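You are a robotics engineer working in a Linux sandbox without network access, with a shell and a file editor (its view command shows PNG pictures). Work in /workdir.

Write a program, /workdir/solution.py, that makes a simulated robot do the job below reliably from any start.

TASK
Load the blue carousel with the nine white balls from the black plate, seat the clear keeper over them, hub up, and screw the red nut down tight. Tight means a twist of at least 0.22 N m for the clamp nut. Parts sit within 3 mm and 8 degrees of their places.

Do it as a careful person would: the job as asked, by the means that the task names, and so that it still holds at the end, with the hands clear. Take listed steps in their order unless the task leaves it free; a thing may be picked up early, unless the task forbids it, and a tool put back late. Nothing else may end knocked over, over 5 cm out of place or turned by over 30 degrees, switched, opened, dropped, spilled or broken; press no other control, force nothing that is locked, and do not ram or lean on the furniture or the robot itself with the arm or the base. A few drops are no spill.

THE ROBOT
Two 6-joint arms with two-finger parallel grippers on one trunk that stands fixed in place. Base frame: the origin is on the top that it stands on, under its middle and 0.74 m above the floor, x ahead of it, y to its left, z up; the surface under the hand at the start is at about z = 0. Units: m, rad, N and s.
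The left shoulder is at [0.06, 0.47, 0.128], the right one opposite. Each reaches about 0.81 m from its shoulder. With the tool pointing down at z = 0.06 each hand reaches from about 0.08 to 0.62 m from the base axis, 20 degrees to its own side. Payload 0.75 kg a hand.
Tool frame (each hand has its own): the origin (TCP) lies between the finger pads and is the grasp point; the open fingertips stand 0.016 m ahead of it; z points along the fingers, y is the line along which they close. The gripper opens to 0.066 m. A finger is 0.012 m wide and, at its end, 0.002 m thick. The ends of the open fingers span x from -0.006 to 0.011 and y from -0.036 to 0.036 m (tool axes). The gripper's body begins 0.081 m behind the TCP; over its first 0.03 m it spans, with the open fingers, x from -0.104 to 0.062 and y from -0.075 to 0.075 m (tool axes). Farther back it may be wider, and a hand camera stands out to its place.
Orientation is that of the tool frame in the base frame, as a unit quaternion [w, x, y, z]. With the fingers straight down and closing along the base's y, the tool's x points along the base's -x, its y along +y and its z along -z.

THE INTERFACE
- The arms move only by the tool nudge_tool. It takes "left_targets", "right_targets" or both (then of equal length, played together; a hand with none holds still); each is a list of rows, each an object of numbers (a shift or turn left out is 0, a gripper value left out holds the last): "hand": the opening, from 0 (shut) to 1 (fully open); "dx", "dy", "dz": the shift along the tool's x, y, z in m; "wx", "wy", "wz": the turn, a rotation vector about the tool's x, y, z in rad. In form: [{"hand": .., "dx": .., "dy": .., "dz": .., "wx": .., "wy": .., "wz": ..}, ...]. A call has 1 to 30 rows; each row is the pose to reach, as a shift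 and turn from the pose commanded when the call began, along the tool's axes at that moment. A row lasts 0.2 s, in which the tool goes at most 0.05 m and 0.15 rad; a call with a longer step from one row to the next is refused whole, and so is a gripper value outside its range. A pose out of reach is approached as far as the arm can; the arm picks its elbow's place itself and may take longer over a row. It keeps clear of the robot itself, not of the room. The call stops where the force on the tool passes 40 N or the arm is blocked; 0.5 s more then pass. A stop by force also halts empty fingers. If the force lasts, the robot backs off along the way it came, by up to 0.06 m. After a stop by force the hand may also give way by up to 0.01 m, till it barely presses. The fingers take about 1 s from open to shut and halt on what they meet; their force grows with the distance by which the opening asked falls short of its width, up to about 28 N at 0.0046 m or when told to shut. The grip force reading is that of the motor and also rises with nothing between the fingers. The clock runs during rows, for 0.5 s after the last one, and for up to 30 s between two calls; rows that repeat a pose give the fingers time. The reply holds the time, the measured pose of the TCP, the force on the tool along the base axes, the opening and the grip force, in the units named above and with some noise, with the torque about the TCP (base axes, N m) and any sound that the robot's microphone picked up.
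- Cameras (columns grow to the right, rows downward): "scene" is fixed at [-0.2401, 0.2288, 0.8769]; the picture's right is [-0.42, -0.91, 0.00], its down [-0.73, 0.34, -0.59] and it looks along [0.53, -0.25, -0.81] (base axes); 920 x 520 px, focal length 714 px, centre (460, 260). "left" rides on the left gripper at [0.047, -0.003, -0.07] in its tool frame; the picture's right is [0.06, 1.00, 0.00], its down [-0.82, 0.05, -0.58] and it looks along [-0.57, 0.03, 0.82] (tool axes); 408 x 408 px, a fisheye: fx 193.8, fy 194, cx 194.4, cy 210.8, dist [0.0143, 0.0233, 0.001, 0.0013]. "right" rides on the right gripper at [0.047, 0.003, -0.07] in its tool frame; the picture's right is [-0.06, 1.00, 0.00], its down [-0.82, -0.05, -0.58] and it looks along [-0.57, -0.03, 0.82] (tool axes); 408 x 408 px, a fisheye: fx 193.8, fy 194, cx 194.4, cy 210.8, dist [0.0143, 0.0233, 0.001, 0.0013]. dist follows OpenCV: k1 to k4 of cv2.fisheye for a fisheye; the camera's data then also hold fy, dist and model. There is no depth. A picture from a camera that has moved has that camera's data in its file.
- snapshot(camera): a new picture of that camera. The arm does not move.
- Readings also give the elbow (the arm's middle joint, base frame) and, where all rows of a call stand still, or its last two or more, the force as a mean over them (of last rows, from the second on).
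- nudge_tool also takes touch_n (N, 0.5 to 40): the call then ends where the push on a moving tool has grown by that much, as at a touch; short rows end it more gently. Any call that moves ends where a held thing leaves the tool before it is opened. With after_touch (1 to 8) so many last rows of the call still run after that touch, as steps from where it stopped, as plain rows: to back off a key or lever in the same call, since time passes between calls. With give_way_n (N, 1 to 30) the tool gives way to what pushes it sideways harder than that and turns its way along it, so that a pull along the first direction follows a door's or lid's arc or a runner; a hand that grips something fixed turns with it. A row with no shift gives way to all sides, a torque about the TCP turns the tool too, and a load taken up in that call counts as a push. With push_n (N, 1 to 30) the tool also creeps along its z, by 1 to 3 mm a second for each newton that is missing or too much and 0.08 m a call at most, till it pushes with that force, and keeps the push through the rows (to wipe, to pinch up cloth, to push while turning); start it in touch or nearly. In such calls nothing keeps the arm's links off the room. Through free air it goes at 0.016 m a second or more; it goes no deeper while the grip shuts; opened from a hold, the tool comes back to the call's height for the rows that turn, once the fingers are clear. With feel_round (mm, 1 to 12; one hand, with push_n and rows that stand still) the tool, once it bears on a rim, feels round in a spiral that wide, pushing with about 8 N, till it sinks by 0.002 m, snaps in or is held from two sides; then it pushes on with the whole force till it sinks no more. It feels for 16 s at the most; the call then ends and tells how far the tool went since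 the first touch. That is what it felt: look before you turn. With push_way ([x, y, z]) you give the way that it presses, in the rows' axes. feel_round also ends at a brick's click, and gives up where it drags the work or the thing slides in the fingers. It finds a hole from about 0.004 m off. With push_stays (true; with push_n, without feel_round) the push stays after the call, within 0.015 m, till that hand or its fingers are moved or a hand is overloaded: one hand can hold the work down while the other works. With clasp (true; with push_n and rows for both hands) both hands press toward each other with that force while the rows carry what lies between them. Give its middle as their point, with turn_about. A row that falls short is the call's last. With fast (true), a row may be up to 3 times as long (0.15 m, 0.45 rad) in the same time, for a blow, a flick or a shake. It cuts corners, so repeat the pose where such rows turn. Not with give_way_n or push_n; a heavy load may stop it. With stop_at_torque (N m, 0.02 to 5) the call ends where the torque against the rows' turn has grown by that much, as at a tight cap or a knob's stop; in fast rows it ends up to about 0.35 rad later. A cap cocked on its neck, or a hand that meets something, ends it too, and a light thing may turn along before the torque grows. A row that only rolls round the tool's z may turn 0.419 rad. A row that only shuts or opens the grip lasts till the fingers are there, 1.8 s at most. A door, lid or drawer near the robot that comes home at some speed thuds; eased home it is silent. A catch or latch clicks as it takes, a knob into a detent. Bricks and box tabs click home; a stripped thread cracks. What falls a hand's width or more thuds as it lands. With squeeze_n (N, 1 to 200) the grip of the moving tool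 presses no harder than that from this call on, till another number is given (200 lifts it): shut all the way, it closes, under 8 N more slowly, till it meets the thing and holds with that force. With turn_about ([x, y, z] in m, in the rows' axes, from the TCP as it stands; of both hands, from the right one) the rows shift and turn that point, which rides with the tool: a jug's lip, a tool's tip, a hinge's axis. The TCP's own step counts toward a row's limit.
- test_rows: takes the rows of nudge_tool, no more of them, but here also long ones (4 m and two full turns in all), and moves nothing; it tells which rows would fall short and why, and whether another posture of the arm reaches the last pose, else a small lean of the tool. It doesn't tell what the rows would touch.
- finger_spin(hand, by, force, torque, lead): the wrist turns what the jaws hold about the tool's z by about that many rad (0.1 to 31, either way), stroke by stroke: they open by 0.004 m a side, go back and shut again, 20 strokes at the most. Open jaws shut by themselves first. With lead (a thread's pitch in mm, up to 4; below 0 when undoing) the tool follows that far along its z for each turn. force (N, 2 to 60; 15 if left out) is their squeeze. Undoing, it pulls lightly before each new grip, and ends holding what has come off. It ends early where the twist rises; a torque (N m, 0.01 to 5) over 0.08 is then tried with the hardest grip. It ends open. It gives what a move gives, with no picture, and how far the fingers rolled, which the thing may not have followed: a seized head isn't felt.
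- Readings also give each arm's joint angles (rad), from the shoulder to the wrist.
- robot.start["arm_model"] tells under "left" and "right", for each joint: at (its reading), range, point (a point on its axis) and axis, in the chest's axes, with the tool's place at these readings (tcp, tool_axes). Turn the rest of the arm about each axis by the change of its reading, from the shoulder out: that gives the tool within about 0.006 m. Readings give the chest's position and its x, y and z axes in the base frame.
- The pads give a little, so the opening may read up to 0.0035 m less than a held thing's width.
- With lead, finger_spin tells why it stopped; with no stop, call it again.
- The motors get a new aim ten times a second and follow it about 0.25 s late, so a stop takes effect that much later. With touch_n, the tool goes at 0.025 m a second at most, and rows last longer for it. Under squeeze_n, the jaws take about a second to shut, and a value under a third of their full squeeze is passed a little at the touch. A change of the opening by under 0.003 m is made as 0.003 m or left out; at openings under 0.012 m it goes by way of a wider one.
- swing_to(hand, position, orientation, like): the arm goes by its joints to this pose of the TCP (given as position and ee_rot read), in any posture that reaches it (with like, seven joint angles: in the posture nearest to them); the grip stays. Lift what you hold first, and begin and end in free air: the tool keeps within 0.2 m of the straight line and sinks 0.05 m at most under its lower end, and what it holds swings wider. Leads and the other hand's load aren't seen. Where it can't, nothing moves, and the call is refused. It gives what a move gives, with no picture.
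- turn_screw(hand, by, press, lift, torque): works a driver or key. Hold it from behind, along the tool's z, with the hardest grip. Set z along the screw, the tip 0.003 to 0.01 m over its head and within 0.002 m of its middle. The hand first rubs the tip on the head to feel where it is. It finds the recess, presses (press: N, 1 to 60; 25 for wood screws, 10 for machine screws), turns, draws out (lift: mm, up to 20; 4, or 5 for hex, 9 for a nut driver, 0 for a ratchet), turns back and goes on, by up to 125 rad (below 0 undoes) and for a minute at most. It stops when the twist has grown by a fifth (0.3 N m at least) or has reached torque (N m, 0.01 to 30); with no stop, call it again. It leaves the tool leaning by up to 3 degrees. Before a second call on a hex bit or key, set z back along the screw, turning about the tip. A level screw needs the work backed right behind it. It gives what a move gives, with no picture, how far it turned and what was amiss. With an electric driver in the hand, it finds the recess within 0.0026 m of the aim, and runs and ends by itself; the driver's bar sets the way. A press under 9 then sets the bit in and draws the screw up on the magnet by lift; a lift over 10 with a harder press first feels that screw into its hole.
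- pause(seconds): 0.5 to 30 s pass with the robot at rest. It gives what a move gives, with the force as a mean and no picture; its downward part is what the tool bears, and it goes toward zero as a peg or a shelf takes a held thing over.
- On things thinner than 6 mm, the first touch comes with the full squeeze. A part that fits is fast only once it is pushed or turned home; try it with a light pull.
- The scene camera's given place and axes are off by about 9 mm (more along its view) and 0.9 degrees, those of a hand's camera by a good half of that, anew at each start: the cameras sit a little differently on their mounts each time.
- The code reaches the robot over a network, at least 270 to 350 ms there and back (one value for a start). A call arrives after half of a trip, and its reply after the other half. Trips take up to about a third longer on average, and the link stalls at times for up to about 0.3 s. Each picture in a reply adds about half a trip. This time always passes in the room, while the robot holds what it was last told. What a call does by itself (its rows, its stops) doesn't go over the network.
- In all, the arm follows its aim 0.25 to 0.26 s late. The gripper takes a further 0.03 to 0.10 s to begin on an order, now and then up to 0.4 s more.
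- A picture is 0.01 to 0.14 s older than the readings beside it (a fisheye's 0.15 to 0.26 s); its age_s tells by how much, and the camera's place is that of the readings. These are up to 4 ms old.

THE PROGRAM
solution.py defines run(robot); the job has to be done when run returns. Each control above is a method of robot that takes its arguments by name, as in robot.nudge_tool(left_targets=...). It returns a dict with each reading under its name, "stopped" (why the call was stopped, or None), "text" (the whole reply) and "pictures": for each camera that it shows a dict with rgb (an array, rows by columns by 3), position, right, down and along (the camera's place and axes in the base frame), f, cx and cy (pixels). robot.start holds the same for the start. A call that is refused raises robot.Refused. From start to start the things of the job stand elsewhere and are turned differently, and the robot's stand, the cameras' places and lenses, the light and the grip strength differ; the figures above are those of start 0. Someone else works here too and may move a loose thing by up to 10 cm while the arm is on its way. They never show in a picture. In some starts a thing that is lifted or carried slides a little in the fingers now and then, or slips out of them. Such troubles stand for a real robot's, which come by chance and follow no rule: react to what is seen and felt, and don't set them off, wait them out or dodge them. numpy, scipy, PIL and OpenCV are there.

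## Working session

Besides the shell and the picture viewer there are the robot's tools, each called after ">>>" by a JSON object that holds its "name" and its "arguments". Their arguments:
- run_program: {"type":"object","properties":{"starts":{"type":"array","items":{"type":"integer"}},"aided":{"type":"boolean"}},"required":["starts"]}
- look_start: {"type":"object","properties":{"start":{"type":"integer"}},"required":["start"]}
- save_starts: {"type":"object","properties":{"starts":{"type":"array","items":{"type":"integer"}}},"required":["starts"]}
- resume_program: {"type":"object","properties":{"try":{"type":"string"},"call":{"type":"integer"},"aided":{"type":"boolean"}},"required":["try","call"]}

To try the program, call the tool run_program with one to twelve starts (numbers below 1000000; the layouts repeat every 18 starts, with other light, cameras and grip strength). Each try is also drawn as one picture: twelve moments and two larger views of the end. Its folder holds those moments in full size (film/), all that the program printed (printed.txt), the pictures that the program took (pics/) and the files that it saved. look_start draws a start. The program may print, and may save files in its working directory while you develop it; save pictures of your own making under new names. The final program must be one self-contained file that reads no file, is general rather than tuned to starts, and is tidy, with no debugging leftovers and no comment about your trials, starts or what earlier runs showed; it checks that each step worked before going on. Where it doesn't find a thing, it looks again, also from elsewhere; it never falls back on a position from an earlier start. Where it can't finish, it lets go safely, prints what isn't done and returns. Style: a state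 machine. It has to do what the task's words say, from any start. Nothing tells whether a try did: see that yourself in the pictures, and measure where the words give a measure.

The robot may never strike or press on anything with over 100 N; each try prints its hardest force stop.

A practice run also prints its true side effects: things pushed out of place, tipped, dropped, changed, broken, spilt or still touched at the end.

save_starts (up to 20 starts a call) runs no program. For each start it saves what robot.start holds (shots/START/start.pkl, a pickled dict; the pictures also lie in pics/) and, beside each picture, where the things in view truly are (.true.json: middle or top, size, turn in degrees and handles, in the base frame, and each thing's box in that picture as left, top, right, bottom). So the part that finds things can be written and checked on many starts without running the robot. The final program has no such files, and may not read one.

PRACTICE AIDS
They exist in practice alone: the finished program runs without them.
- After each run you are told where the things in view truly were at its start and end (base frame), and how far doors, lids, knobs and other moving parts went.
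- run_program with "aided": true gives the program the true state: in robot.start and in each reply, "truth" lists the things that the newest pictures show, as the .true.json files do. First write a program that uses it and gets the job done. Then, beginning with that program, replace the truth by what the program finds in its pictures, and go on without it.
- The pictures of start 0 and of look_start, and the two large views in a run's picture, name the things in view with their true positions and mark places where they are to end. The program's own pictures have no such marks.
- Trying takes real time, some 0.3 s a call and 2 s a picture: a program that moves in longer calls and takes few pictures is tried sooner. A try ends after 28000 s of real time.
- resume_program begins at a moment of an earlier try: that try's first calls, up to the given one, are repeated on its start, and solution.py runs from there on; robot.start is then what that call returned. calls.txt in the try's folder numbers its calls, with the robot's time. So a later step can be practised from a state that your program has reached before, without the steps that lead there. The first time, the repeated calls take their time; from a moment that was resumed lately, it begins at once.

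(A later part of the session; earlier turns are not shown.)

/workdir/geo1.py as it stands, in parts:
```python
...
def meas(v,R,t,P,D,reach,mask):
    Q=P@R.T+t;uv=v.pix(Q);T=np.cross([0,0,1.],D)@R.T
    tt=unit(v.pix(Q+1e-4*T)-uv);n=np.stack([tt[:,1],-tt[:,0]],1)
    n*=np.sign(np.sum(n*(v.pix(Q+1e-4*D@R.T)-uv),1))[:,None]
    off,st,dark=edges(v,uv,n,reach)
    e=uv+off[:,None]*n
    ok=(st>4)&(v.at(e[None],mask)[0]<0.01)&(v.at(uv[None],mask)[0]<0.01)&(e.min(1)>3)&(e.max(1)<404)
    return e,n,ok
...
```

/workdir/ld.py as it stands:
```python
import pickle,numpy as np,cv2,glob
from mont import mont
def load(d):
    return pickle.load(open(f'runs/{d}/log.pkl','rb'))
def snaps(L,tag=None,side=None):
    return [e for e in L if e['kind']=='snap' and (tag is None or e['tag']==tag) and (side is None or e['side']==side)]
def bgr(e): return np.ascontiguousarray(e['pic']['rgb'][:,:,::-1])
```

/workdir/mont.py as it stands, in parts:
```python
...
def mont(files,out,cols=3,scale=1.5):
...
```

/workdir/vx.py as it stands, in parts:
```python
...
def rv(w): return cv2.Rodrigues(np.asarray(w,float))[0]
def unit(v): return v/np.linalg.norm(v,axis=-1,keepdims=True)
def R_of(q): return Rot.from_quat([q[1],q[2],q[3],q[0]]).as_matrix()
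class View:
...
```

View /workdir/pics/a.png

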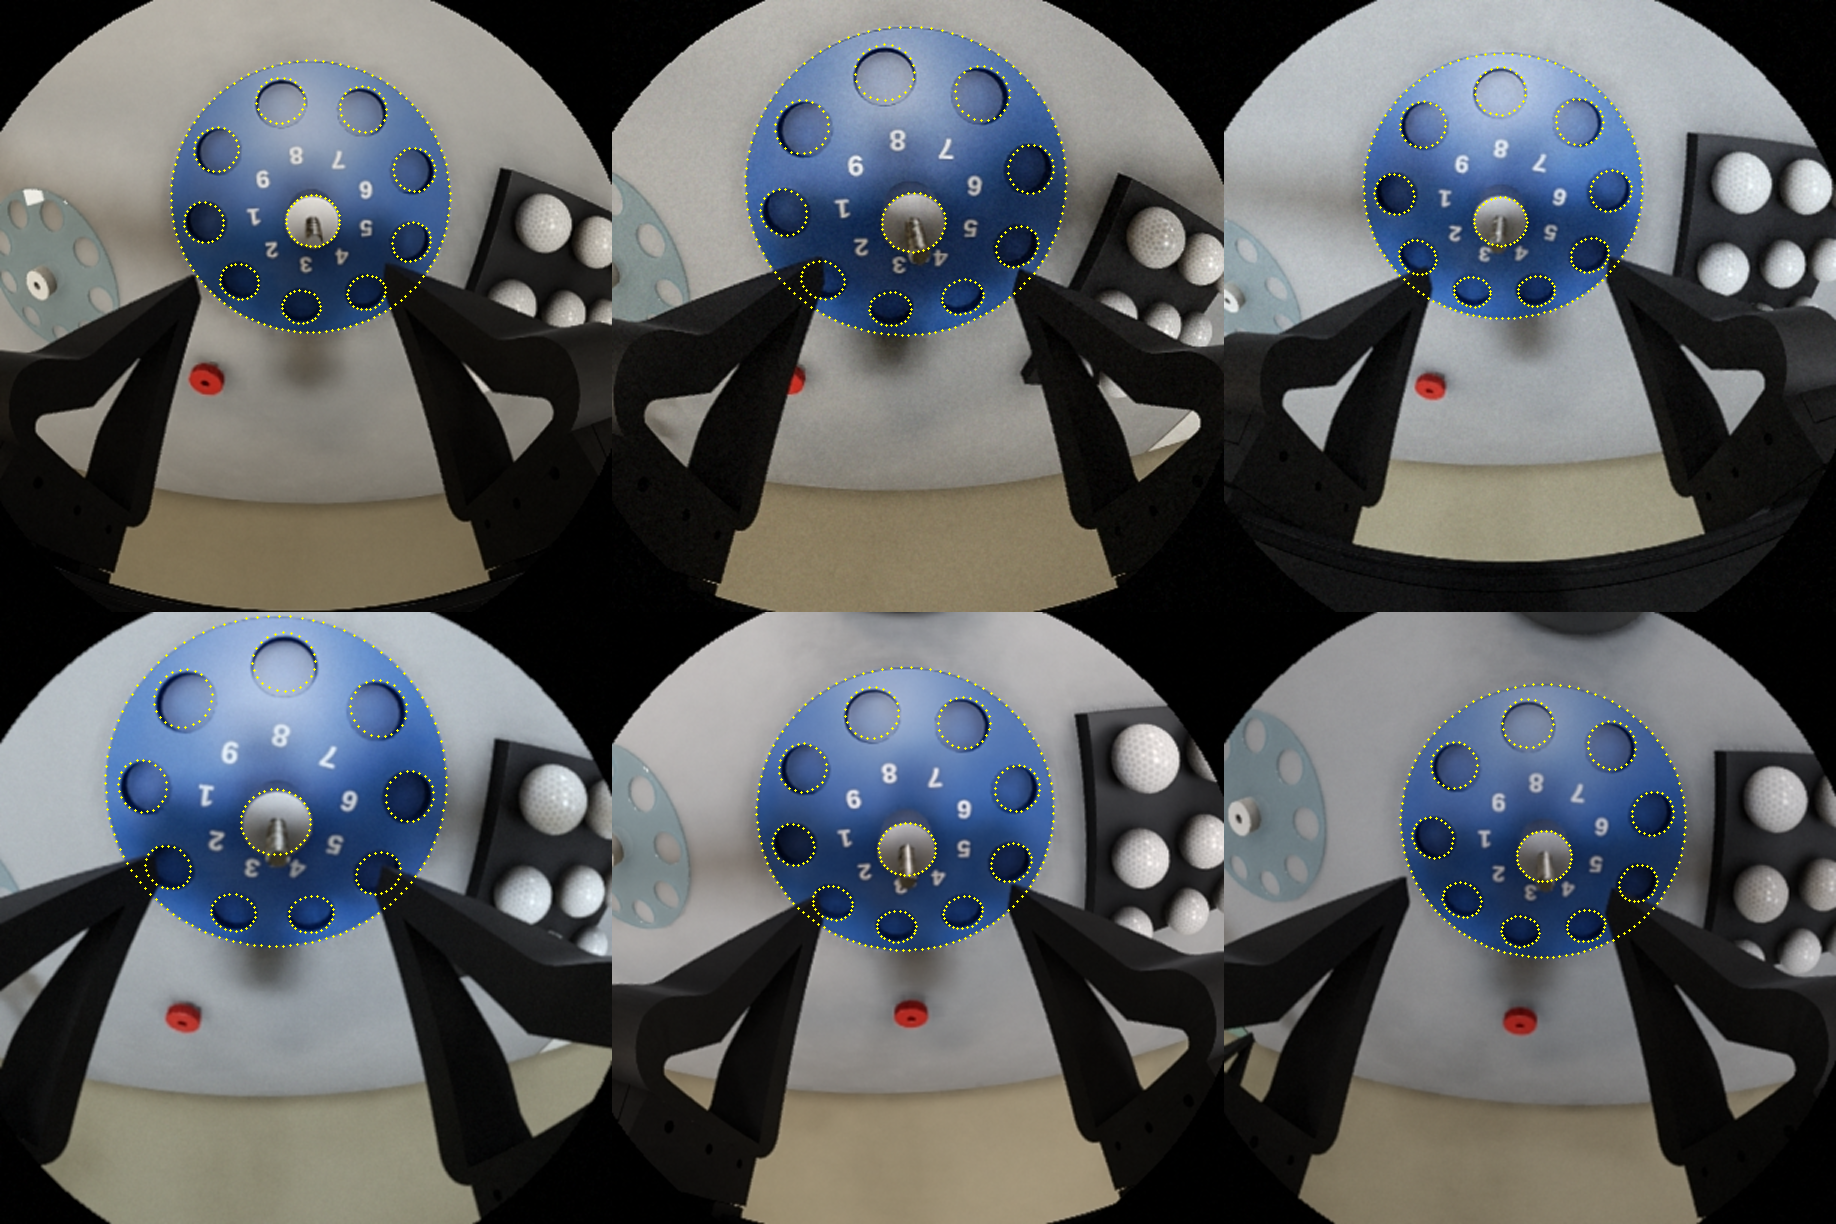

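```bash
cd /workdir; cat > geo2.py <<'EOF'
from geo1 import *
import itertools
F=pickle.load(open('carfits.pkl','rb'))
def bundle(items,g,model,free,intr,reach):
    M=[meas(o[3],o[4],o[5],*model(g)[:2],reach,o[6]) for o in items]
    g=np.array(g,float);ii=np.zeros(4)
    f0=items[0][3].f.copy();c0=items[0][3].c.copy();k0=items[0][3].k.copy()
    poses=[(o[4],o[5]) for o in items]
    def res(o,m,R,t,g,ii):
        v=o[3];v.f=f0*(1+ii[0]);v.c=c0+ii[1:3]*100;v.k=k0+[ii[3],0,0,0]
        e,n,ok=m;P=model(g)[0]
        return np.sum((v.pix(P[ok]@R.T+t)-e[ok])*n[ok],1)
    for it in range(8):
        nf=len(free)+(4 if intr else 0);H=np.zeros((nf,nf));b=np.zeros(nf);keep=[];allr=[]
        for o,m,(R,t) in zip(items,M,poses):
            r=res(o,m,R,t,g,ii);E=np.eye(6)*1e-5
            A=np.stack([(res(o,m,rv(x[:3])@R,t+x[3:],g,ii)-r)/1e-5 for x in E],1)
            B=[(res(o,m,R,t,g+np.eye(len(g))[j]*1e-5,ii)-r)/1e-5 for j in free]
            if intr:B+=[(res(o,m,R,t,g,ii+np.eye(4)[j]*1e-5)-r)/1e-5 for j in range(4)]
            B=np.stack(B,1);w=1/(1+(r/0.35)**2)
            AA=np.linalg.inv(A.T@(A*w[:,None]));AB=A.T@(B*w[:,None]);Ar=A.T@(w*r)
            H+=B.T@(B*w[:,None])-AB.T@AA@AB;b+=B.T@(w*r)-AB.T@AA@Ar;keep.append((AA,AB,Ar));allr.append(r)
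        d=-np.linalg.solve(H,b);g[free]+=d[:len(free)]
        if intr: ii+=d[len(free):]
        for j,(AA,AB,Ar) in enumerate(keep):
            x=-AA@(Ar+AB@d);poses[j]=(rv(x[:3])@poses[j][0],poses[j][1]+x[3:])
    for o in items:o[3].f=f0;o[3].c=c0;o[3].k=k0
    return g,ii,[o[:4]+p+o[6:] for o,p in zip(items,poses)],np.median(np.abs(np.concatenate(allr)))
if __name__=='__main__':
  new=[]
  for key,it in itertools.groupby(F,lambda o:o[:2]):
    it=list(it);g=[0.0967,0.0735,0.015,0.03,0.015]
    for reach in (3,2,1.5): g,ii,it,med=bundle(it,g,carmodel,[1,2,3,4],False,reach)
    print(key,(g*1000).round(2),round(med,3));new+=it
    g,ii,_,med=bundle(it,g,carmodel,[1,2,3,4],True,1.5)
    print('   intr',(g*1000).round(2),ii.round(4),round(med,3))
  pickle.dump(new,open('carfits2.pkl','wb'))
EOF
time python3 geo2.py
```

```text
('003_start0', 'right') [96.7  71.79 15.21 30.6  14.78] 0.101
   intr [96.7  71.74 15.22 30.43 14.73] [-0.0111  0.0068 -0.0227 -0.001 ] 0.1
('003_start0', 'left') [96.7  71.79 15.22 30.7  14.78] 0.101
   intr [96.7  71.73 15.23 29.77 14.79] [-0.0098 -0.001  -0.0512 -0.0013] 0.099
('003_start3', 'right') [96.7  71.8  15.17 30.79 14.86] 0.116
   intr [96.7  71.69 15.18 30.17 14.75] [-0.0259  0.008  -0.0639 -0.003 ] 0.109
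('003_start3', 'left') [96.7  71.78 15.13 30.9  14.89] 0.115
   intr [96.7  71.63 15.13 29.88 14.79] [-0.0246  0.0021 -0.0735 -0.0031] 0.114
('003_start9', 'right') [96.7  71.83 15.16 30.81 14.84] 0.103
   intr [96.7  71.75 15.16 30.3  14.79] [-0.0144  0.0055 -0.0432 -0.0021] 0.101
('003_start9', 'left') [96.7  71.85 15.13 30.69 14.9 ] 0.108
   intr [96.7  71.69 15.15 29.39 14.81] [-0.0312  0.0055 -0.0926 -0.0046] 0.104
real	0m19.255s
user	0m17.924s
sys	0m1.480s
```

```bash
cd /workdir; cat > kin.py <<'EOF'
from vx import *
J=[0,1,3,4,5,6]
class Chain:
    def __init__(s,start,side):
        m=start['arm_model'][side];o=np.array([0,0,0.128])
        s.q0=np.array(m['at'])[J];s.pt=np.array(m['point'])[J]+o;s.ax=unit(np.array(m['axis'])[J]);s.tcp=np.array(m['tcp'])+o
        u,_,vt=np.linalg.svd(np.array(m['tool_axes']).T);s.R0=u@vt;s.rng=np.array(m['range'])[J]
    def fk(s,q,jac=False):
        R=np.eye(3);t=np.zeros(3);ax=[];pt=[]
        for a,p,d in zip(s.ax,s.pt,q-s.q0):
            ax.append(R@a);pt.append(R@p+t)
            Q=rv(a*d);t=t+R@(p-Q@p);R=R@Q
        p=R@s.tcp+t
        if jac:
            ax=np.array(ax);return p,R@s.R0,np.hstack([np.cross(ax,p-np.array(pt)),ax]).T
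        return p,R@s.R0
    def ik(s,p,R,q):
        q=np.array(q,float)
        for _ in range(30):
            pp,RR,Jm=s.fk(q,True);e=np.r_[p-pp,Rot.from_matrix(R@RR.T).as_rotvec()]
            if np.abs(e).max()<1e-7:break
            q+=np.linalg.solve(Jm.T@Jm+1e-7*np.eye(6),Jm.T@e)
        return q
EOF
cat > geo3.py <<'EOF'
from geo1 import *; from kin import *
import itertools
np.set_printoptions(linewidth=200,suppress=True,precision=3)
L=load('003_start0');st=L[0]['o']
for side in ('right','left'):
    ch=Chain(st,side);print(side,ch.fk(ch.q0)[0],st[side+'_position'])
    mounts=[]
    for e in L:
        if e['kind']=='move' and e['side']==side:
            o=e['o'];q=np.array(o[side+'_joint angles'])[J];p,R=ch.fk(q)
            qm=ch.ik(np.array(o[side+'_position']),R_of(o[side+'_ee_rot']),q);qc=ch.ik(e['p'],e['R'],q)
            if side=='right':print(q,'fkerr',(p-o[side+'_position'])*1000,'lag',(qm-qc)*1000,'dq',np.sign(np.round(qm-qp,3)) if 'qp' in dir() else '');qp=qm
        if e['kind']=='snap' and e['side']==side:
            v=View(e['pic']);o=e['o'];R=R_of(o[side+'_ee_rot']);mounts.append(np.r_[R.T@(v.p-o[side+'_position'])*1000,(R.T@v.R).ravel()])
    print(np.median(mounts,0).round(4),np.std(mounts,0))
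EOF
python3 geo3.py
```

```text
right [ 0.349 -0.054  0.229] [0.3495, -0.0538, 0.2292]
[ 1.196  0.464  1.028 -0.003  1.663  1.19 ] fkerr [-0.216  0.22   0.19 ] lag [  3.581  21.427 -12.538  -3.315   4.861  -0.697] dq 
[ 1.194  0.459  1.26  -0.003  1.417  1.194] fkerr [-0.434  0.476  0.297] lag [  1.607   6.452 -14.864  -4.901   4.345   4.348] dq [-1. -1.  1. -1. -1.  1.]
[ 1.194  0.459  1.269 -0.003  1.414  0.597] fkerr [-0.426  0.239  0.225] lag [ 1.005  6.226 -5.737 -2.843 -0.183  4.747] dq [-1.  0.  1.  1. -1. -1.]
[ 1.194  0.459  1.279 -0.003  1.408 -0.002] fkerr [-0.433  0.495 -0.235] lag [ 1.104  3.707  6.813 -3.351 -8.278  6.248] dq [ 0. -1.  1. -1. -1. -1.]
[ 1.194  0.457  1.279 -0.007  1.412  0.588] fkerr [-0.254  0.426  0.536] lag [ 1.643  3.717  6.15  -7.952 -3.341 -2.592] dq [ 0.  0. -1. -1.  1.  1.]
[ 1.194  0.457  1.279 -0.003  1.414  1.19 ] fkerr [-0.334  0.385  0.135] lag [ 2.158  3.539  5.088 -5.618 -0.069  1.063] dq [ 0.  0. -1.  1.  1.  1.]
[ 1.194  0.457  1.279 -0.005  1.408  1.785] fkerr [-0.26   0.405  0.03 ] lag [ 1.809  3.783  4.334 -6.388 -4.616 -6.771] dq [ 0.  0. -1. -1. -1.  1.]
[ 1.194  0.456  1.279 -0.005  1.41   2.391] fkerr [-0.36   0.216  0.213] lag [ 1.48   2.622  5.207 -5.489 -4.56  -1.091] dq [ 0. -1.  1.  1.  0.  1.]
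[ 1.119  0.621  0.747 -0.061  1.824  1.08 ] fkerr [-0.194  0.153  0.193] lag [ 1.854 -5.47   0.691  0.56   3.347  1.357] dq [-1.  1. -1. -1.  1. -1.]
[1.122 0.288 1.562 0.052 1.215 0.447] fkerr [ 0.148 -0.224 -0.485] lag [ 4.19   7.447  3.811 -9.605 -5.082  3.409] dq [ 1. -1.  1.  1. -1. -1.]
[ 1.145  0.545  1.021 -0.101  1.689  1.473] fkerr [-0.171  0.077 -0.268] lag [  1.787 -11.12   12.977  -4.105  -6.693  -4.008] dq [ 1.  1. -1. -1.  1.  1.]
[1.077 0.309 1.468 0.157 1.471 1.642] fkerr [ 0.186  0.01  -0.1  ] lag [ 4.641 11.754 -3.708 -9.658 -0.21   1.218] dq [-1. -1.  1.  1. -1.  1.]
[1.049 0.518 1.119 0.096 1.714 0.127] fkerr [-0.189  0.055  0.782] lag [ 0.462 -6.436  4.162  1.534  0.912  2.092] dq [-1.  1. -1. -1.  1. -1.]
[1.112 0.271 1.389 0.166 1.524 1.065] fkerr [ 0.394 -0.001 -0.29 ] lag [-0.228  8.263  1.699 -5.319 -3.633 -3.016] dq [ 1. -1.  1.  1. -1.  1.]
[1.072 0.379 1.395 0.15  1.388 1.955] fkerr [-0.662  0.193 -0.444] lag [  3.89  -11.811  11.     -3.268  -1.507  -2.504] dq [-1.  1.  1. -1. -1.  1.]
[1.096 0.232 1.506 0.091 1.449 0.899] fkerr [ 0.447 -0.289  0.479] lag [ 0.255 11.931 -5.014 -2.167 -4.015  1.362] dq [ 1. -1.  1. -1.  1. -1.]
[1.042 0.433 1.117 0.042 1.754 1.745] fkerr [-0.577 -0.132 -0.105] lag [  4.117 -13.658  15.152  -1.586  -7.335   0.234] dq [-1.  1. -1. -1.  1.  1.]
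[1.152 0.063 1.641 0.049 1.299 1.758] fkerr [-0.06  -0.082 -0.118] lag [ 1.774  2.116  5.16  -5.764 -3.088  0.285] dq [ 1. -1.  1.  1. -1.  1.]
[1.189 0.436 1.283 0.    1.421 1.194] fkerr [-0.33  -0.069 -0.086] lag [ -3.097 -14.122  19.773  -1.13   -8.252   5.064] dq [ 1.  1. -1. -1.  1. -1.]
[ 1.185  0.445  1.267 -0.002  1.426  1.187] fkerr [ 0.005  0.17  -0.043] lag [  0.695 -12.355  15.643  -2.226  -8.499   3.009] dq [-1.  1. -1. -1.  1. -1.]
[ 1.178  0.45   1.258 -0.002  1.429  1.18 ] fkerr [0.326 0.159 0.229] lag [  1.954 -12.583  16.068  -2.191  -8.712   4.256] dq [-1.  1. -1.  0.  1. -1.]
[ 1.182  0.45   1.257 -0.002  1.431  1.183] fkerr [-0.017 -0.451  0.425] lag [-1.865 -4.964  3.352 -2.213 -3.603  0.44 ] dq [ 1.  1. -1.  0.  1.  1.]
[ 1.189  0.452  1.258 -0.002  1.429  1.189] fkerr [ 0.218  0.172 -0.136] lag [-2.278  0.46  -3.097 -2.999 -0.707 -1.857] dq [ 1.  0.  1. -1. -1.  1.]
[ 1.192  0.456  1.248 -0.002  1.435  1.192] fkerr [ 0.526 -0.057  0.107] lag [ -3.068 -15.878  20.84   -3.008  -8.294  -2.667] dq [ 1.  1. -1.  0.  1.  1.]
[ 1.194  0.456  1.264 -0.002  1.428  1.194] fkerr [-0.283  0.    -0.142] lag [ 1.574  5.671  0.915 -2.234 -1.01   1.898] dq [ 0.  1.  1.  1. -1.  0.]
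[ 1.194  0.456  1.236 -0.002  1.47   1.192] fkerr [-0.094 -0.047 -0.282] lag [ 1.492 11.774 12.939 -1.063 -5.77   1.605] dq [ 0. -1. -1.  1.  1.  0.]
[ 1.194  0.454  1.264 -0.002  1.428  1.194] fkerr [-0.182 -0.198  0.22 ] lag [ 2.385  3.977  1.64  -3.365 -2.635  2.874] dq [ 1. -1.  1. -1. -1.  1.]
[ 0.583 -0.344  2.351  0.086  0.988  0.101] fkerr [ 0.012  0.042 -0.298] lag [-0.267 -2.625 -4.125  9.226  4.416 -5.847] dq [-1. -1.  1.  1. -1. -1.]
[ 0.822 -0.141  2.121 -0.101  1.257 -0.065] fkerr [-0.077 -0.303 -0.151] lag [ -0.174 -14.771  15.179   3.787  -8.079   6.109] dq [ 1.  1. -1. -1.  1. -1.]
[ 0.525 -0.037  2.053  0.164  1.229  1.403] fkerr [ 0.326 -0.103  0.07 ] lag [ -4.121 -11.014   1.547   8.935  -0.697 -16.294] dq [-1.  1. -1.  1. -1.  1.]
[ 0.696 -0.152  2.171  0.021  0.96   1.199] fkerr [0.388 0.087 0.355] lag [-3.348  1.566 -1.104  9.543 -3.638 -1.839] dq [ 1. -1.  1. -1. -1. -1.]
[ 0.637 -0.183  2.173 -0.084  1.131  1.337] fkerr [ 0.06  -0.012 -0.017] lag [  5.652   2.585  15.319   7.556 -11.548  -0.339] dq [-1. -1.  1. -1.  1.  1.]
[ 0.675 -0.126  2.192 -0.094  1.089  1.705] fkerr [-0.021  0.22   0.088] lag [ -0.037 -16.825   3.149   8.253  -8.139  -6.144] dq [ 1.  1.  1. -1. -1.  1.]
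[0.796 0.452 1.358 0.005 1.326 0.794] fkerr [-0.368  0.276 -0.184] lag [ -3.445 -15.905  21.635   4.304 -12.838  -4.487] dq [ 1.  1. -1.  1.  1. -1.]
[0.794 0.508 1.417 0.005 1.199 0.794] fkerr [ 0.224  0.431 -0.047] lag [ -5.421 -12.747  -4.829   5.908   0.566  -5.519] dq [-1.  1.  1.  1. -1. -1.]
[0.67  0.805 0.965 0.187 1.606 0.654] fkerr [-0.202  0.275 -0.003] lag [ -0.991 -12.843  14.435   2.327  -4.533  -1.754] dq [-1.  1. -1.  1.  1. -1.]
[0.609 1.189 0.222 0.36  2.101 0.735] fkerr [ 0.121  0.248 -0.354] lag [ -3022.851 -15302.015  24555.703   8949.076   -138.822   4460.617] dq [-1.  1. -1.  1.  1.  1.]
[ 0.833  0.384  1.339 -0.038  1.384  0.834] fkerr [-0.616  0.273 -0.05 ] lag [  33.288  -53.293  122.345  -38.992 -104.045   35.784] dq [ 1. -1.  1. -1. -1.  1.]
[ 0.333  0.068  1.88  -0.005  1.14   0.335] fkerr [-0.477  0.292 -0.109] lag [  9.895 -55.8    97.486  -4.81  -97.283  13.76 ] dq [-1. -1.  1.  1. -1. -1.]
[ 0.333  0.068  1.88  -0.005  1.14   0.335] fkerr [-0.177  0.292 -0.009] lag [ 10.167 -56.546  98.805  -4.827 -97.854  14.041] dq [ 0. -1.  1.  0. -1.  0.]
[ 0.332  0.066  1.881 -0.005  1.138  0.335] fkerr [0.254 0.082 0.462] lag [ 10.085 -57.225  99.676  -4.823 -98.048  13.959] dq [ 0. -1.  1.  0.  0.  0.]
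[ 0.333  0.066  1.883 -0.005  1.138  0.335] fkerr [ 0.149  0.429 -0.418] lag [ 10.103 -59.523 101.551  -4.823 -97.624  13.975] dq [ 0. -1.  1.  0.  0.  0.]
[ 0.333  0.065  1.883 -0.005  1.138  0.335] fkerr [ 0.263  0.434 -0.149] lag [ 10.194 -59.934 101.719  -4.828 -97.381  14.067] dq [0. 0. 0. 0. 0. 0.]
[ 0.333  0.065  1.883 -0.005  1.138  0.335] fkerr [ 0.463  0.434 -0.149] lag [ 10.376 -60.512 102.461  -4.839 -97.543  14.254] dq [ 0. -1.  1.  0.  0.  0.]
[ 0.333  0.065  1.885 -0.005  1.138  0.335] fkerr [-0.024  0.231 -0.729] lag [ 10.833 -61.928 104.351  -5.592 -99.904  15.014] dq [ 0. -1.  1. -1. -1.  1.]
[ 0.333  0.063  1.885 -0.005  1.136  0.335] fkerr [0.38  0.072 0.231] lag [  11.627  -61.385  104.373   -5.643 -100.465   15.831] dq [ 1.  1.  0.  0. -1.  1.]
[ 47.184   1.885 -71.23   -0.061  -0.817  -0.573   0.998  -0.05   -0.034  -0.001  -0.574   0.819] [0.532 0.289 0.314 0.001 0.001 0.001 0.    0.001 0.001 0.001 0.001 0.001]
left [0.322 0.268 0.3  ] [0.3219, 0.2674, 0.2995]
[ 46.485  -3.333 -69.476   0.059  -0.817  -0.574   0.998   0.047   0.035  -0.002  -0.575   0.818] [0.316 0.389 0.164 0.001 0.001 0.001 0.    0.001 0.001 0.001 0.001 0.001]
```

```bash
cd /workdir; cat > geo4.py <<'EOF'
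from geo1 import *; from kin import *
import itertools
np.set_printoptions(linewidth=200,suppress=True,precision=2)
F=pickle.load(open('carfits2.pkl','rb'))
def lg(R): return Rot.from_matrix(R).as_rotvec()
for key,it in itertools.groupby(F,lambda o:o[:2]):
    it=list(it);d,side=key;L=load(d);st=L[0]['o'];ch=Chain(st,side)
    T={t['name']:t for t in st['truth']};c=np.array(T['scan carousel']['centre']);c[2]=0.016;yaw=np.radians(T['scan carousel']['yaw'])
    v=View(st['pictures'][side]);R=R_of(st[side+'_ee_rot']);mt=R.T@(v.p-st[side+'_position']);mR=R.T@v.R
    print(key,mt*1000)
    data=[]
    for o in it:
        v=o[3];Rt=v.R@mR.T;pt=v.p-Rt@mt
        q=ch.ik(pt,Rt,np.array(o[8]['o'][side+'_joint angles'])[J])
        Rc=rv([0,0,yaw])@o[4].T;pc=c-Rc@(o[5]*1.003)
        qc=ch.ik(o[8]['p'],o[8]['R'],q)
        data.append((q,Rc,pc,v,qc-q))
    if d=='003_start0':
        for q,Rc,pc,v,_ in data[:26]: print('   ',q,(pc-v.p)*1000,np.degrees(lg(Rc@v.R.T)))
    def res(x,w=0.1):
        out=[]
        for q,Rc,pc,v,lag in data:
            p,R=ch.fk(q+x[:6]);pcam=p+R@(mt+x[6:9]);Rcam=R@rv(x[9:12])@mR
            Z=rv([0,0,x[15]])
            out.append(np.r_[(Z@(pc-c)+c+x[12:15]-pcam)*1000,lg(Z@Rc@Rcam.T)*1000*w])
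        return np.r_[np.concatenate(out),x[:6]/0.05,x[6:9]/0.005,x[9:12]/0.01,x[12:15]/[0.001,0.001,0.004],x[15]/0.01]
    r=least_squares(res,np.zeros(16))
    E=r.fun[:-16].reshape(-1,6)
    print(' off deg',np.degrees(r.x[:6]),'mount',r.x[6:9]*1000,np.degrees(r.x[9:12]),'car',r.x[12:15]*1000,np.degrees(r.x[15]));print(' rms',E[:,:3].std(0),np.degrees(E[:,3:].std(0)/100))
    if d=='003_start0' and side=='right': print(np.c_[E[:,:3],np.degrees(E[:,3:]/100)])
EOF
python3 geo4.py
```

```text
('003_start0', 'right') [ 47.51   1.55 -71.46]
    [ 1.19  0.46  1.26 -0.    1.42  1.19] [ 6.05 -7.57  9.4 ] [-2.5   2.82  1.97]
    [ 1.19  0.46  1.27 -0.    1.41  0.6 ] [ 7.14 -9.79 10.26] [-2.27  2.71  1.96]
    [ 1.2   0.45  1.29 -0.01  1.4   0.  ] [  9.18 -10.78   9.61] [-2.06  2.79  1.98]
    [ 1.2   0.46  1.28 -0.01  1.41  0.59] [ 7.29 -9.6  10.54] [-2.31  2.73  1.94]
    [ 1.19  0.46  1.28 -0.    1.41  1.19] [ 6.09 -7.49  9.56] [-2.47  2.81  1.95]
    [ 1.19  0.46  1.28 -0.    1.41  1.78] [ 6.88 -5.37  7.76] [-2.56  3.06  1.96]
    [ 1.19  0.46  1.28 -0.    1.41  2.39] [ 8.73 -3.8   6.  ] [-2.54  3.27  1.98]
    [ 1.12  0.62  0.75 -0.06  1.82  1.08] [ 7.09 -7.99  9.42] [-2.5   3.4   2.21]
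    [1.12 0.29 1.56 0.05 1.21 0.45] [ 6.97 -9.44  8.76] [-1.99  2.77  2.03]
    [ 1.14  0.55  1.02 -0.1   1.69  1.47] [ 6.11 -6.18  9.1 ] [-2.52  3.43  1.76]
    [1.08 0.31 1.47 0.16 1.47 1.64] [ 7.73 -5.46  9.48] [-1.53  3.57  2.52]
    [1.05 0.52 1.13 0.09 1.71 0.13] [ 9.64 -9.73 11.1 ] [-1.27  3.55  2.45]
    [1.11 0.27 1.39 0.17 1.52 1.07] [ 6.55 -8.56 10.36] [-1.69  2.81  2.67]
    [1.07 0.38 1.39 0.15 1.39 1.95] [ 7.68 -4.06  7.84] [-1.73  3.54  2.56]
    [1.1  0.23 1.51 0.09 1.45 0.9 ] [ 6.94 -8.07  9.91] [-1.86  3.05  2.36]
    [1.04 0.43 1.12 0.04 1.75 1.74] [ 7.59 -6.02  8.67] [-1.69  3.83  2.34]
    [1.15 0.06 1.64 0.05 1.3  1.75] [ 6.98 -6.88  6.71] [-2.22  2.87  2.22]
    [ 1.19  0.44  1.28 -0.    1.42  1.19] [ 6.04 -7.47  9.5 ] [-2.43  2.78  1.98]
    [ 1.18  0.45  1.27 -0.    1.43  1.19] [ 6.37 -7.59  9.56] [-2.44  2.84  1.95]
    [ 1.18  0.45  1.26 -0.    1.43  1.18] [ 6.04 -7.56  9.45] [-2.43  2.83  2.06]
    [ 1.18  0.45  1.25 -0.    1.43  1.18] [ 6.23 -7.72  9.5 ] [-2.45  2.84  2.02]
    [ 1.19  0.45  1.26 -0.    1.43  1.19] [ 6.04 -7.63  9.49] [-2.5   2.8   2.02]
    [ 1.19  0.46  1.25 -0.    1.44  1.19] [ 6.1  -7.51  9.46] [-2.49  2.8   2.06]
    [ 1.19  0.46  1.26 -0.    1.43  1.19] [ 6.27 -7.25  9.41] [-2.53  2.84  1.98]
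    [ 1.19  0.46  1.23 -0.    1.47  1.19] [ 6.21 -7.76  9.47] [-2.48  2.84  2.02]
    [ 1.19  0.46  1.26 -0.    1.43  1.19] [ 6.53 -7.72  9.8 ] [-2.48  2.86  2.01]
 off deg [-1.85  0.33 -0.65  1.84  3.43 -2.78] mount [ 3.28  1.69 -5.98] [ 0.35 -0.07 -0.13] car [-0.86 -0.97  0.07] -1.1434848296771403
 rms [0.47 0.47 0.5 ] [0.09 0.11 0.07]
[[-0.45  0.21  0.28 -0.02 -0.02 -0.01]
 [ 0.05 -0.2   0.39  0.12  0.04 -0.  ]
 [ 0.6   0.03  0.12  0.15  0.22  0.03]
 [ 0.2  -0.08  0.63  0.08  0.05 -0.  ]
 [-0.43  0.15  0.33  0.01 -0.06 -0.  ]
 [-0.2   0.47  0.12 -0.11 -0.    0.02]
 [ 0.12  0.85  0.26 -0.22  0.04  0.04]
 [ 1.23  0.72  0.23 -0.17  0.19 -0.21]
 [ 0.43  0.25 -0.75  0.13  0.24  0.12]
 [ 0.25  0.17  0.57 -0.09 -0.06 -0.12]
 [ 0.18 -0.52 -0.57 -0.08  0.19  0.11]
 [ 0.28 -0.32 -0.63 -0.01  0.27  0.01]
 [-0.7  -0.76 -0.68 -0.03 -0.1   0.01]
 [-0.28  0.78 -0.5  -0.21  0.26  0.15]
 [ 0.46 -0.44 -1.02 -0.03  0.05  0.08]
 [ 0.73 -0.88 -0.5  -0.08  0.11 -0.07]
 [ 0.88 -1.01 -1.01  0.13  0.13  0.03]
 [-0.4   0.24  0.31  0.03 -0.07 -0.01]
 [-0.07  0.17  0.37  0.01 -0.02 -0.06]
 [-0.38  0.23  0.26  0.   -0.04  0.04]
 [-0.21  0.08  0.31 -0.01 -0.03  0.01]
 [-0.45  0.16  0.31 -0.04 -0.06  0.01]
 [-0.4   0.31  0.3  -0.01 -0.05  0.04]
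 [-0.25  0.45  0.18 -0.06 -0.03 -0.01]
 [-0.33 -0.06  0.11 -0.03 -0.07 -0.03]
 [ 0.   -0.01  0.58 -0.    0.    0.01]]
('003_start0', 'left') [ 46.38  -3.19 -69.47]
    [ 1.22  0.65  0.99 -0.    1.53  1.22] [-2.44 -8.99 -2.61] [ 0.69 -3.28  0.4 ]
    [ 1.22  0.65  0.98 -0.01  1.54  1.82] [ 0.8  -7.91 -2.29] [ 0.89 -3.3   0.45]
    [ 1.22  0.66  0.96 -0.01  1.55  2.42] [ 3.07 -5.38 -1.21] [ 1.1  -3.15  0.43]
    [ 1.22  0.65  0.97 -0.01  1.54  1.83] [ 0.86 -7.96 -2.21] [ 0.96 -3.25  0.51]
    [ 1.22  0.65  0.98 -0.01  1.53  1.23] [-1.99 -9.04 -2.44] [ 0.69 -3.25  0.43]
    [ 1.22  0.65  0.98 -0.01  1.54  0.63] [-5.68 -8.38 -1.75] [ 0.59 -3.12  0.45]
    [ 1.22  0.64  0.97 -0.01  1.55  0.03] [-8.03 -5.85 -0.67] [ 0.49 -3.05  0.48]
    [ 1.18  0.64  0.8  -0.05  1.76  0.37] [-7.1  -7.39 -1.55] [ 0.48 -3.09  1.01]
    [ 1.17  0.41  1.31 -0.13  1.42  1.92] [ 2.02 -6.58 -0.66] [ 0.74 -3.18  0.12]
    [1.18 0.54 1.13 0.12 1.43 2.15] [ 1.91 -6.04 -2.25] [ 1.18 -3.01  0.3 ]
    [ 1.26  0.56  1.   -0.04  1.64  1.66] [ 0.06 -8.8  -2.22] [ 0.76 -3.37  0.61]
    [ 1.11  0.46  1.21 -0.05  1.45  1.3 ] [-0.62 -7.82 -1.93] [ 0.83 -3.02  0.3 ]
    [1.21 0.51 1.12 0.05 1.46 0.44] [-6.49 -7.46 -1.31] [ 0.53 -3.06  0.53]
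    [1.05 0.53 0.97 0.12 1.76 2.01] [ 2.98 -5.59 -3.73] [ 1.49 -2.87  0.79]
    [ 1.24  0.56  0.99 -0.11  1.44  1.63] [-0.47 -8.89 -0.32] [ 0.66 -3.21  0.64]
    [ 1.2   0.61  0.83 -0.14  1.66  1.19] [-2.3  -9.49 -1.  ] [ 0.62 -3.23  1.  ]
    [1.15 0.53 0.98 0.14 1.56 2.08] [ 1.9  -6.7  -2.69] [ 1.25 -3.03  0.79]
    [ 1.22  0.63  0.96 -0.01  1.56  1.23] [-2.34 -9.1  -2.41] [ 0.66 -3.26  0.53]
    [ 1.22  0.64  0.95 -0.01  1.56  1.22] [-2.54 -9.31 -2.15] [ 0.71 -3.29  0.58]
    [ 1.21  0.64  0.94 -0.01  1.56  1.22] [-2.25 -9.13 -2.35] [ 0.75 -3.26  0.61]
    [ 1.22  0.64  0.94 -0.01  1.56  1.22] [-2.4  -9.14 -2.41] [ 0.74 -3.3   0.61]
    [ 1.22  0.64  0.95 -0.01  1.56  1.22] [-2.53 -9.16 -2.58] [ 0.69 -3.31  0.58]
    [ 1.22  0.63  1.   -0.01  1.54  1.22] [-2.41 -9.01 -2.53] [ 0.7  -3.23  0.43]
    [ 1.22  0.63  0.96 -0.01  1.55  1.22] [-2.3  -9.23 -2.35] [ 0.74 -3.23  0.57]
    [ 1.22  0.63  0.91 -0.01  1.6   1.22] [-2.77 -9.43 -2.53] [ 0.74 -3.34  0.66]
    [ 1.22  0.63  0.95 -0.01  1.56  1.22] [-2.58 -9.16 -2.18] [ 0.68 -3.32  0.56]
 off deg [ 1.14  0.28 -0.32 -3.05 -0.23  1.28] mount [-0.22 -5.46 -0.24] [ 0.04 -0.27  0.01] car [ 0.06  0.37 -0.58] -0.49782032629263434
 rms [0.18 0.29 0.16] [0.08 0.06 0.03]
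('003_start3', 'right') [ 46.87   1.85 -71.07]
 off deg [ 1.86  0.53 -0.24 -3.56 -1.63 -0.44] mount [ 3.74 -0.79 -7.81] [-0.05 -0.3  -0.01] car [-0.01 -0.84 -0.93] 0.7464434994915934
 rms [0.34 0.31 0.29] [0.12 0.1  0.03]
('003_start3', 'left') [ 46.46  -2.83 -69.28]
 off deg [ 0.82  0.32 -2.21 -2.51  0.61 -1.54] mount [-10.6    7.29 -10.26] [-0.66 -0.08 -0.01] car [ 1.62 -3.91 29.14] -0.729097562121664
 rms [ 5.23 12.19  0.37] [2.63 1.23 2.43]
('003_start9', 'right') [ 46.39   2.64 -71.26]
 off deg [ 0.75  0.13  0.18 -1.24 -0.91  1.69] mount [ 5.86 -3.32  0.35] [-0.13 -0.35  0.11] car [ 0.17 -0.14  0.66] 0.5063011333059094
 rms [0.28 0.21 0.24] [0.07 0.08 0.03]
('003_start9', 'left') [ 46.66  -2.24 -69.75]
 off deg [ 0.78 -1.1   0.31  1.84 -3.41 -2.07] mount [0.79 2.39 4.6 ] [-0.25 -0.18  0.06] car [ 0.37 -0.4   1.64] -0.6961278282825746
 rms [0.32 0.52 0.2 ] [0.11 0.08 0.05]
```

```bash
cd /workdir; cat > geo5.py <<'EOF'
from geo1 import *; from kin import *
import itertools
np.set_printoptions(linewidth=200,suppress=True,precision=2)
F=pickle.load(open('carfits2.pkl','rb'))
def lg(R): return Rot.from_matrix(R).as_rotvec()
cams=[]
for key,it in itertools.groupby(F,lambda o:o[:2]):
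    it=list(it);d,side=key;L=load(d);st=L[0]['o'];ch=Chain(st,side)
    T={t['name']:t for t in st['truth']};c=np.array(T['scan carousel']['centre']);c[2]=0.016;yaw=np.radians(T['scan carousel']['yaw'])
    v=View(st['pictures'][side]);R=R_of(st[side+'_ee_rot']);mt=R.T@(v.p-st[side+'_position']);mR=R.T@v.R
    data=[]
    for o in it:
        v=o[3];Rt=v.R@mR.T;pt=v.p-Rt@mt
        q=ch.ik(pt,Rt,np.array(o[8]['o'][side+'_joint angles'])[J])
        Rc=rv([0,0,yaw])@o[4].T;pc=c-Rc@(o[5]*1.003)
        if np.linalg.norm(lg(Rc@v.R.T))<0.15: data.append((q,Rc,pc))
    def res(x,w=0.2):
        out=[]
        for q,Rc,pc in data:
            p,R=ch.fk(q+x[:6]);pcam=p+R@(mt+x[6:9]);Rcam=R@rv(x[9:12])@mR
            Z=rv([0,0,x[15]])
            out.append(np.r_[(Z@(pc-c)+c+x[12:15]-pcam)*1000,lg(Z@Rc@Rcam.T)*1000*w])
        return np.r_[np.concatenate(out)/0.3,x[:6]/0.05,x[6:9]/0.01,x[9:12]/0.01,x[12:15]/[0.001,0.001,0.004],x[15]/0.01]
    r=least_squares(res,np.zeros(16),loss='cauchy',f_scale=2)
    print(key,len(data),'off',np.degrees(r.x[:6]),'mount',(mt+r.x[6:9])*1000,np.degrees(r.x[9:12]),'car',r.x[12:15]*1000)
    cams.append((key,mt+r.x[6:9],rv(r.x[9:12])@mR,[(View(e['pic']),e['o'][side+'_gripper_width']) for e in snaps(L,'fing',side)]))
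pickle.dump(cams,open('cams.pkl','wb'))
ims=[]
for key,t,R,views in cams:
    v,w=views[0];im=cv2.resize(v.img[:,:,::-1].astype(np.uint8),None,fx=3,fy=3,interpolation=cv2.INTER_CUBIC)
    for s in (-1,1):
        for x in (-0.006,0.006):
            for z in np.arange(0.016,-0.06,-0.008):
                u=v.pix((np.array([x,s*w/2,z])-t)@R);cv2.circle(im,tuple(((u+.5)*3).astype(int).tolist()),3,(0,255,255) if x<0 else (0,0,255),-1)
    ims.append(im[440:1100,100:1100])
mont(ims,'pics/a.png',2,0.9)
EOF
python3 geo5.py
```

```text
('003_start0', 'right') 26 off [-0.75 -0.45 -0.46  2.    4.11 -2.22] mount [ 51.15   3.16 -77.22] [ 0.3  -0.22 -0.08] car [-11.14  -0.46   5.44]
('003_start0', 'left') 26 off [ 1.13  0.26 -0.35 -3.04 -0.16  1.  ] mount [ 46.23  -8.69 -69.65] [ 0.07 -0.31 -0.03] car [ 0.02  0.56 -0.32]
('003_start3', 'right') 26 off [ 1.8   0.41 -0.1  -3.57 -1.56 -1.25] mount [ 50.65   1.02 -83.65] [-0.15 -0.36 -0.04] car [-0.15 -1.73  4.11]
('003_start3', 'left') 24 off [ 1.28 -0.01  0.18 -3.03 -1.02 -0.03] mount [ 37.38   3.98 -59.  ] [-1.06 -0.27 -0.01] car [ 0.1   0.28 -0.85]
('003_start9', 'right') 26 off [ 0.73  0.12  0.2  -1.24 -0.88  1.34] mount [ 52.29  -0.7  -72.71] [-0.17 -0.39  0.06] car [ 0.15 -0.3   2.43]
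('003_start9', 'left') 26 off [ 0.78 -0.73 -0.24  1.93 -3.21 -2.57] mount [ 47.51   0.26 -64.01] [-0.27 -0.26  0.08] car [ 0.51 -1.96  0.32]
```

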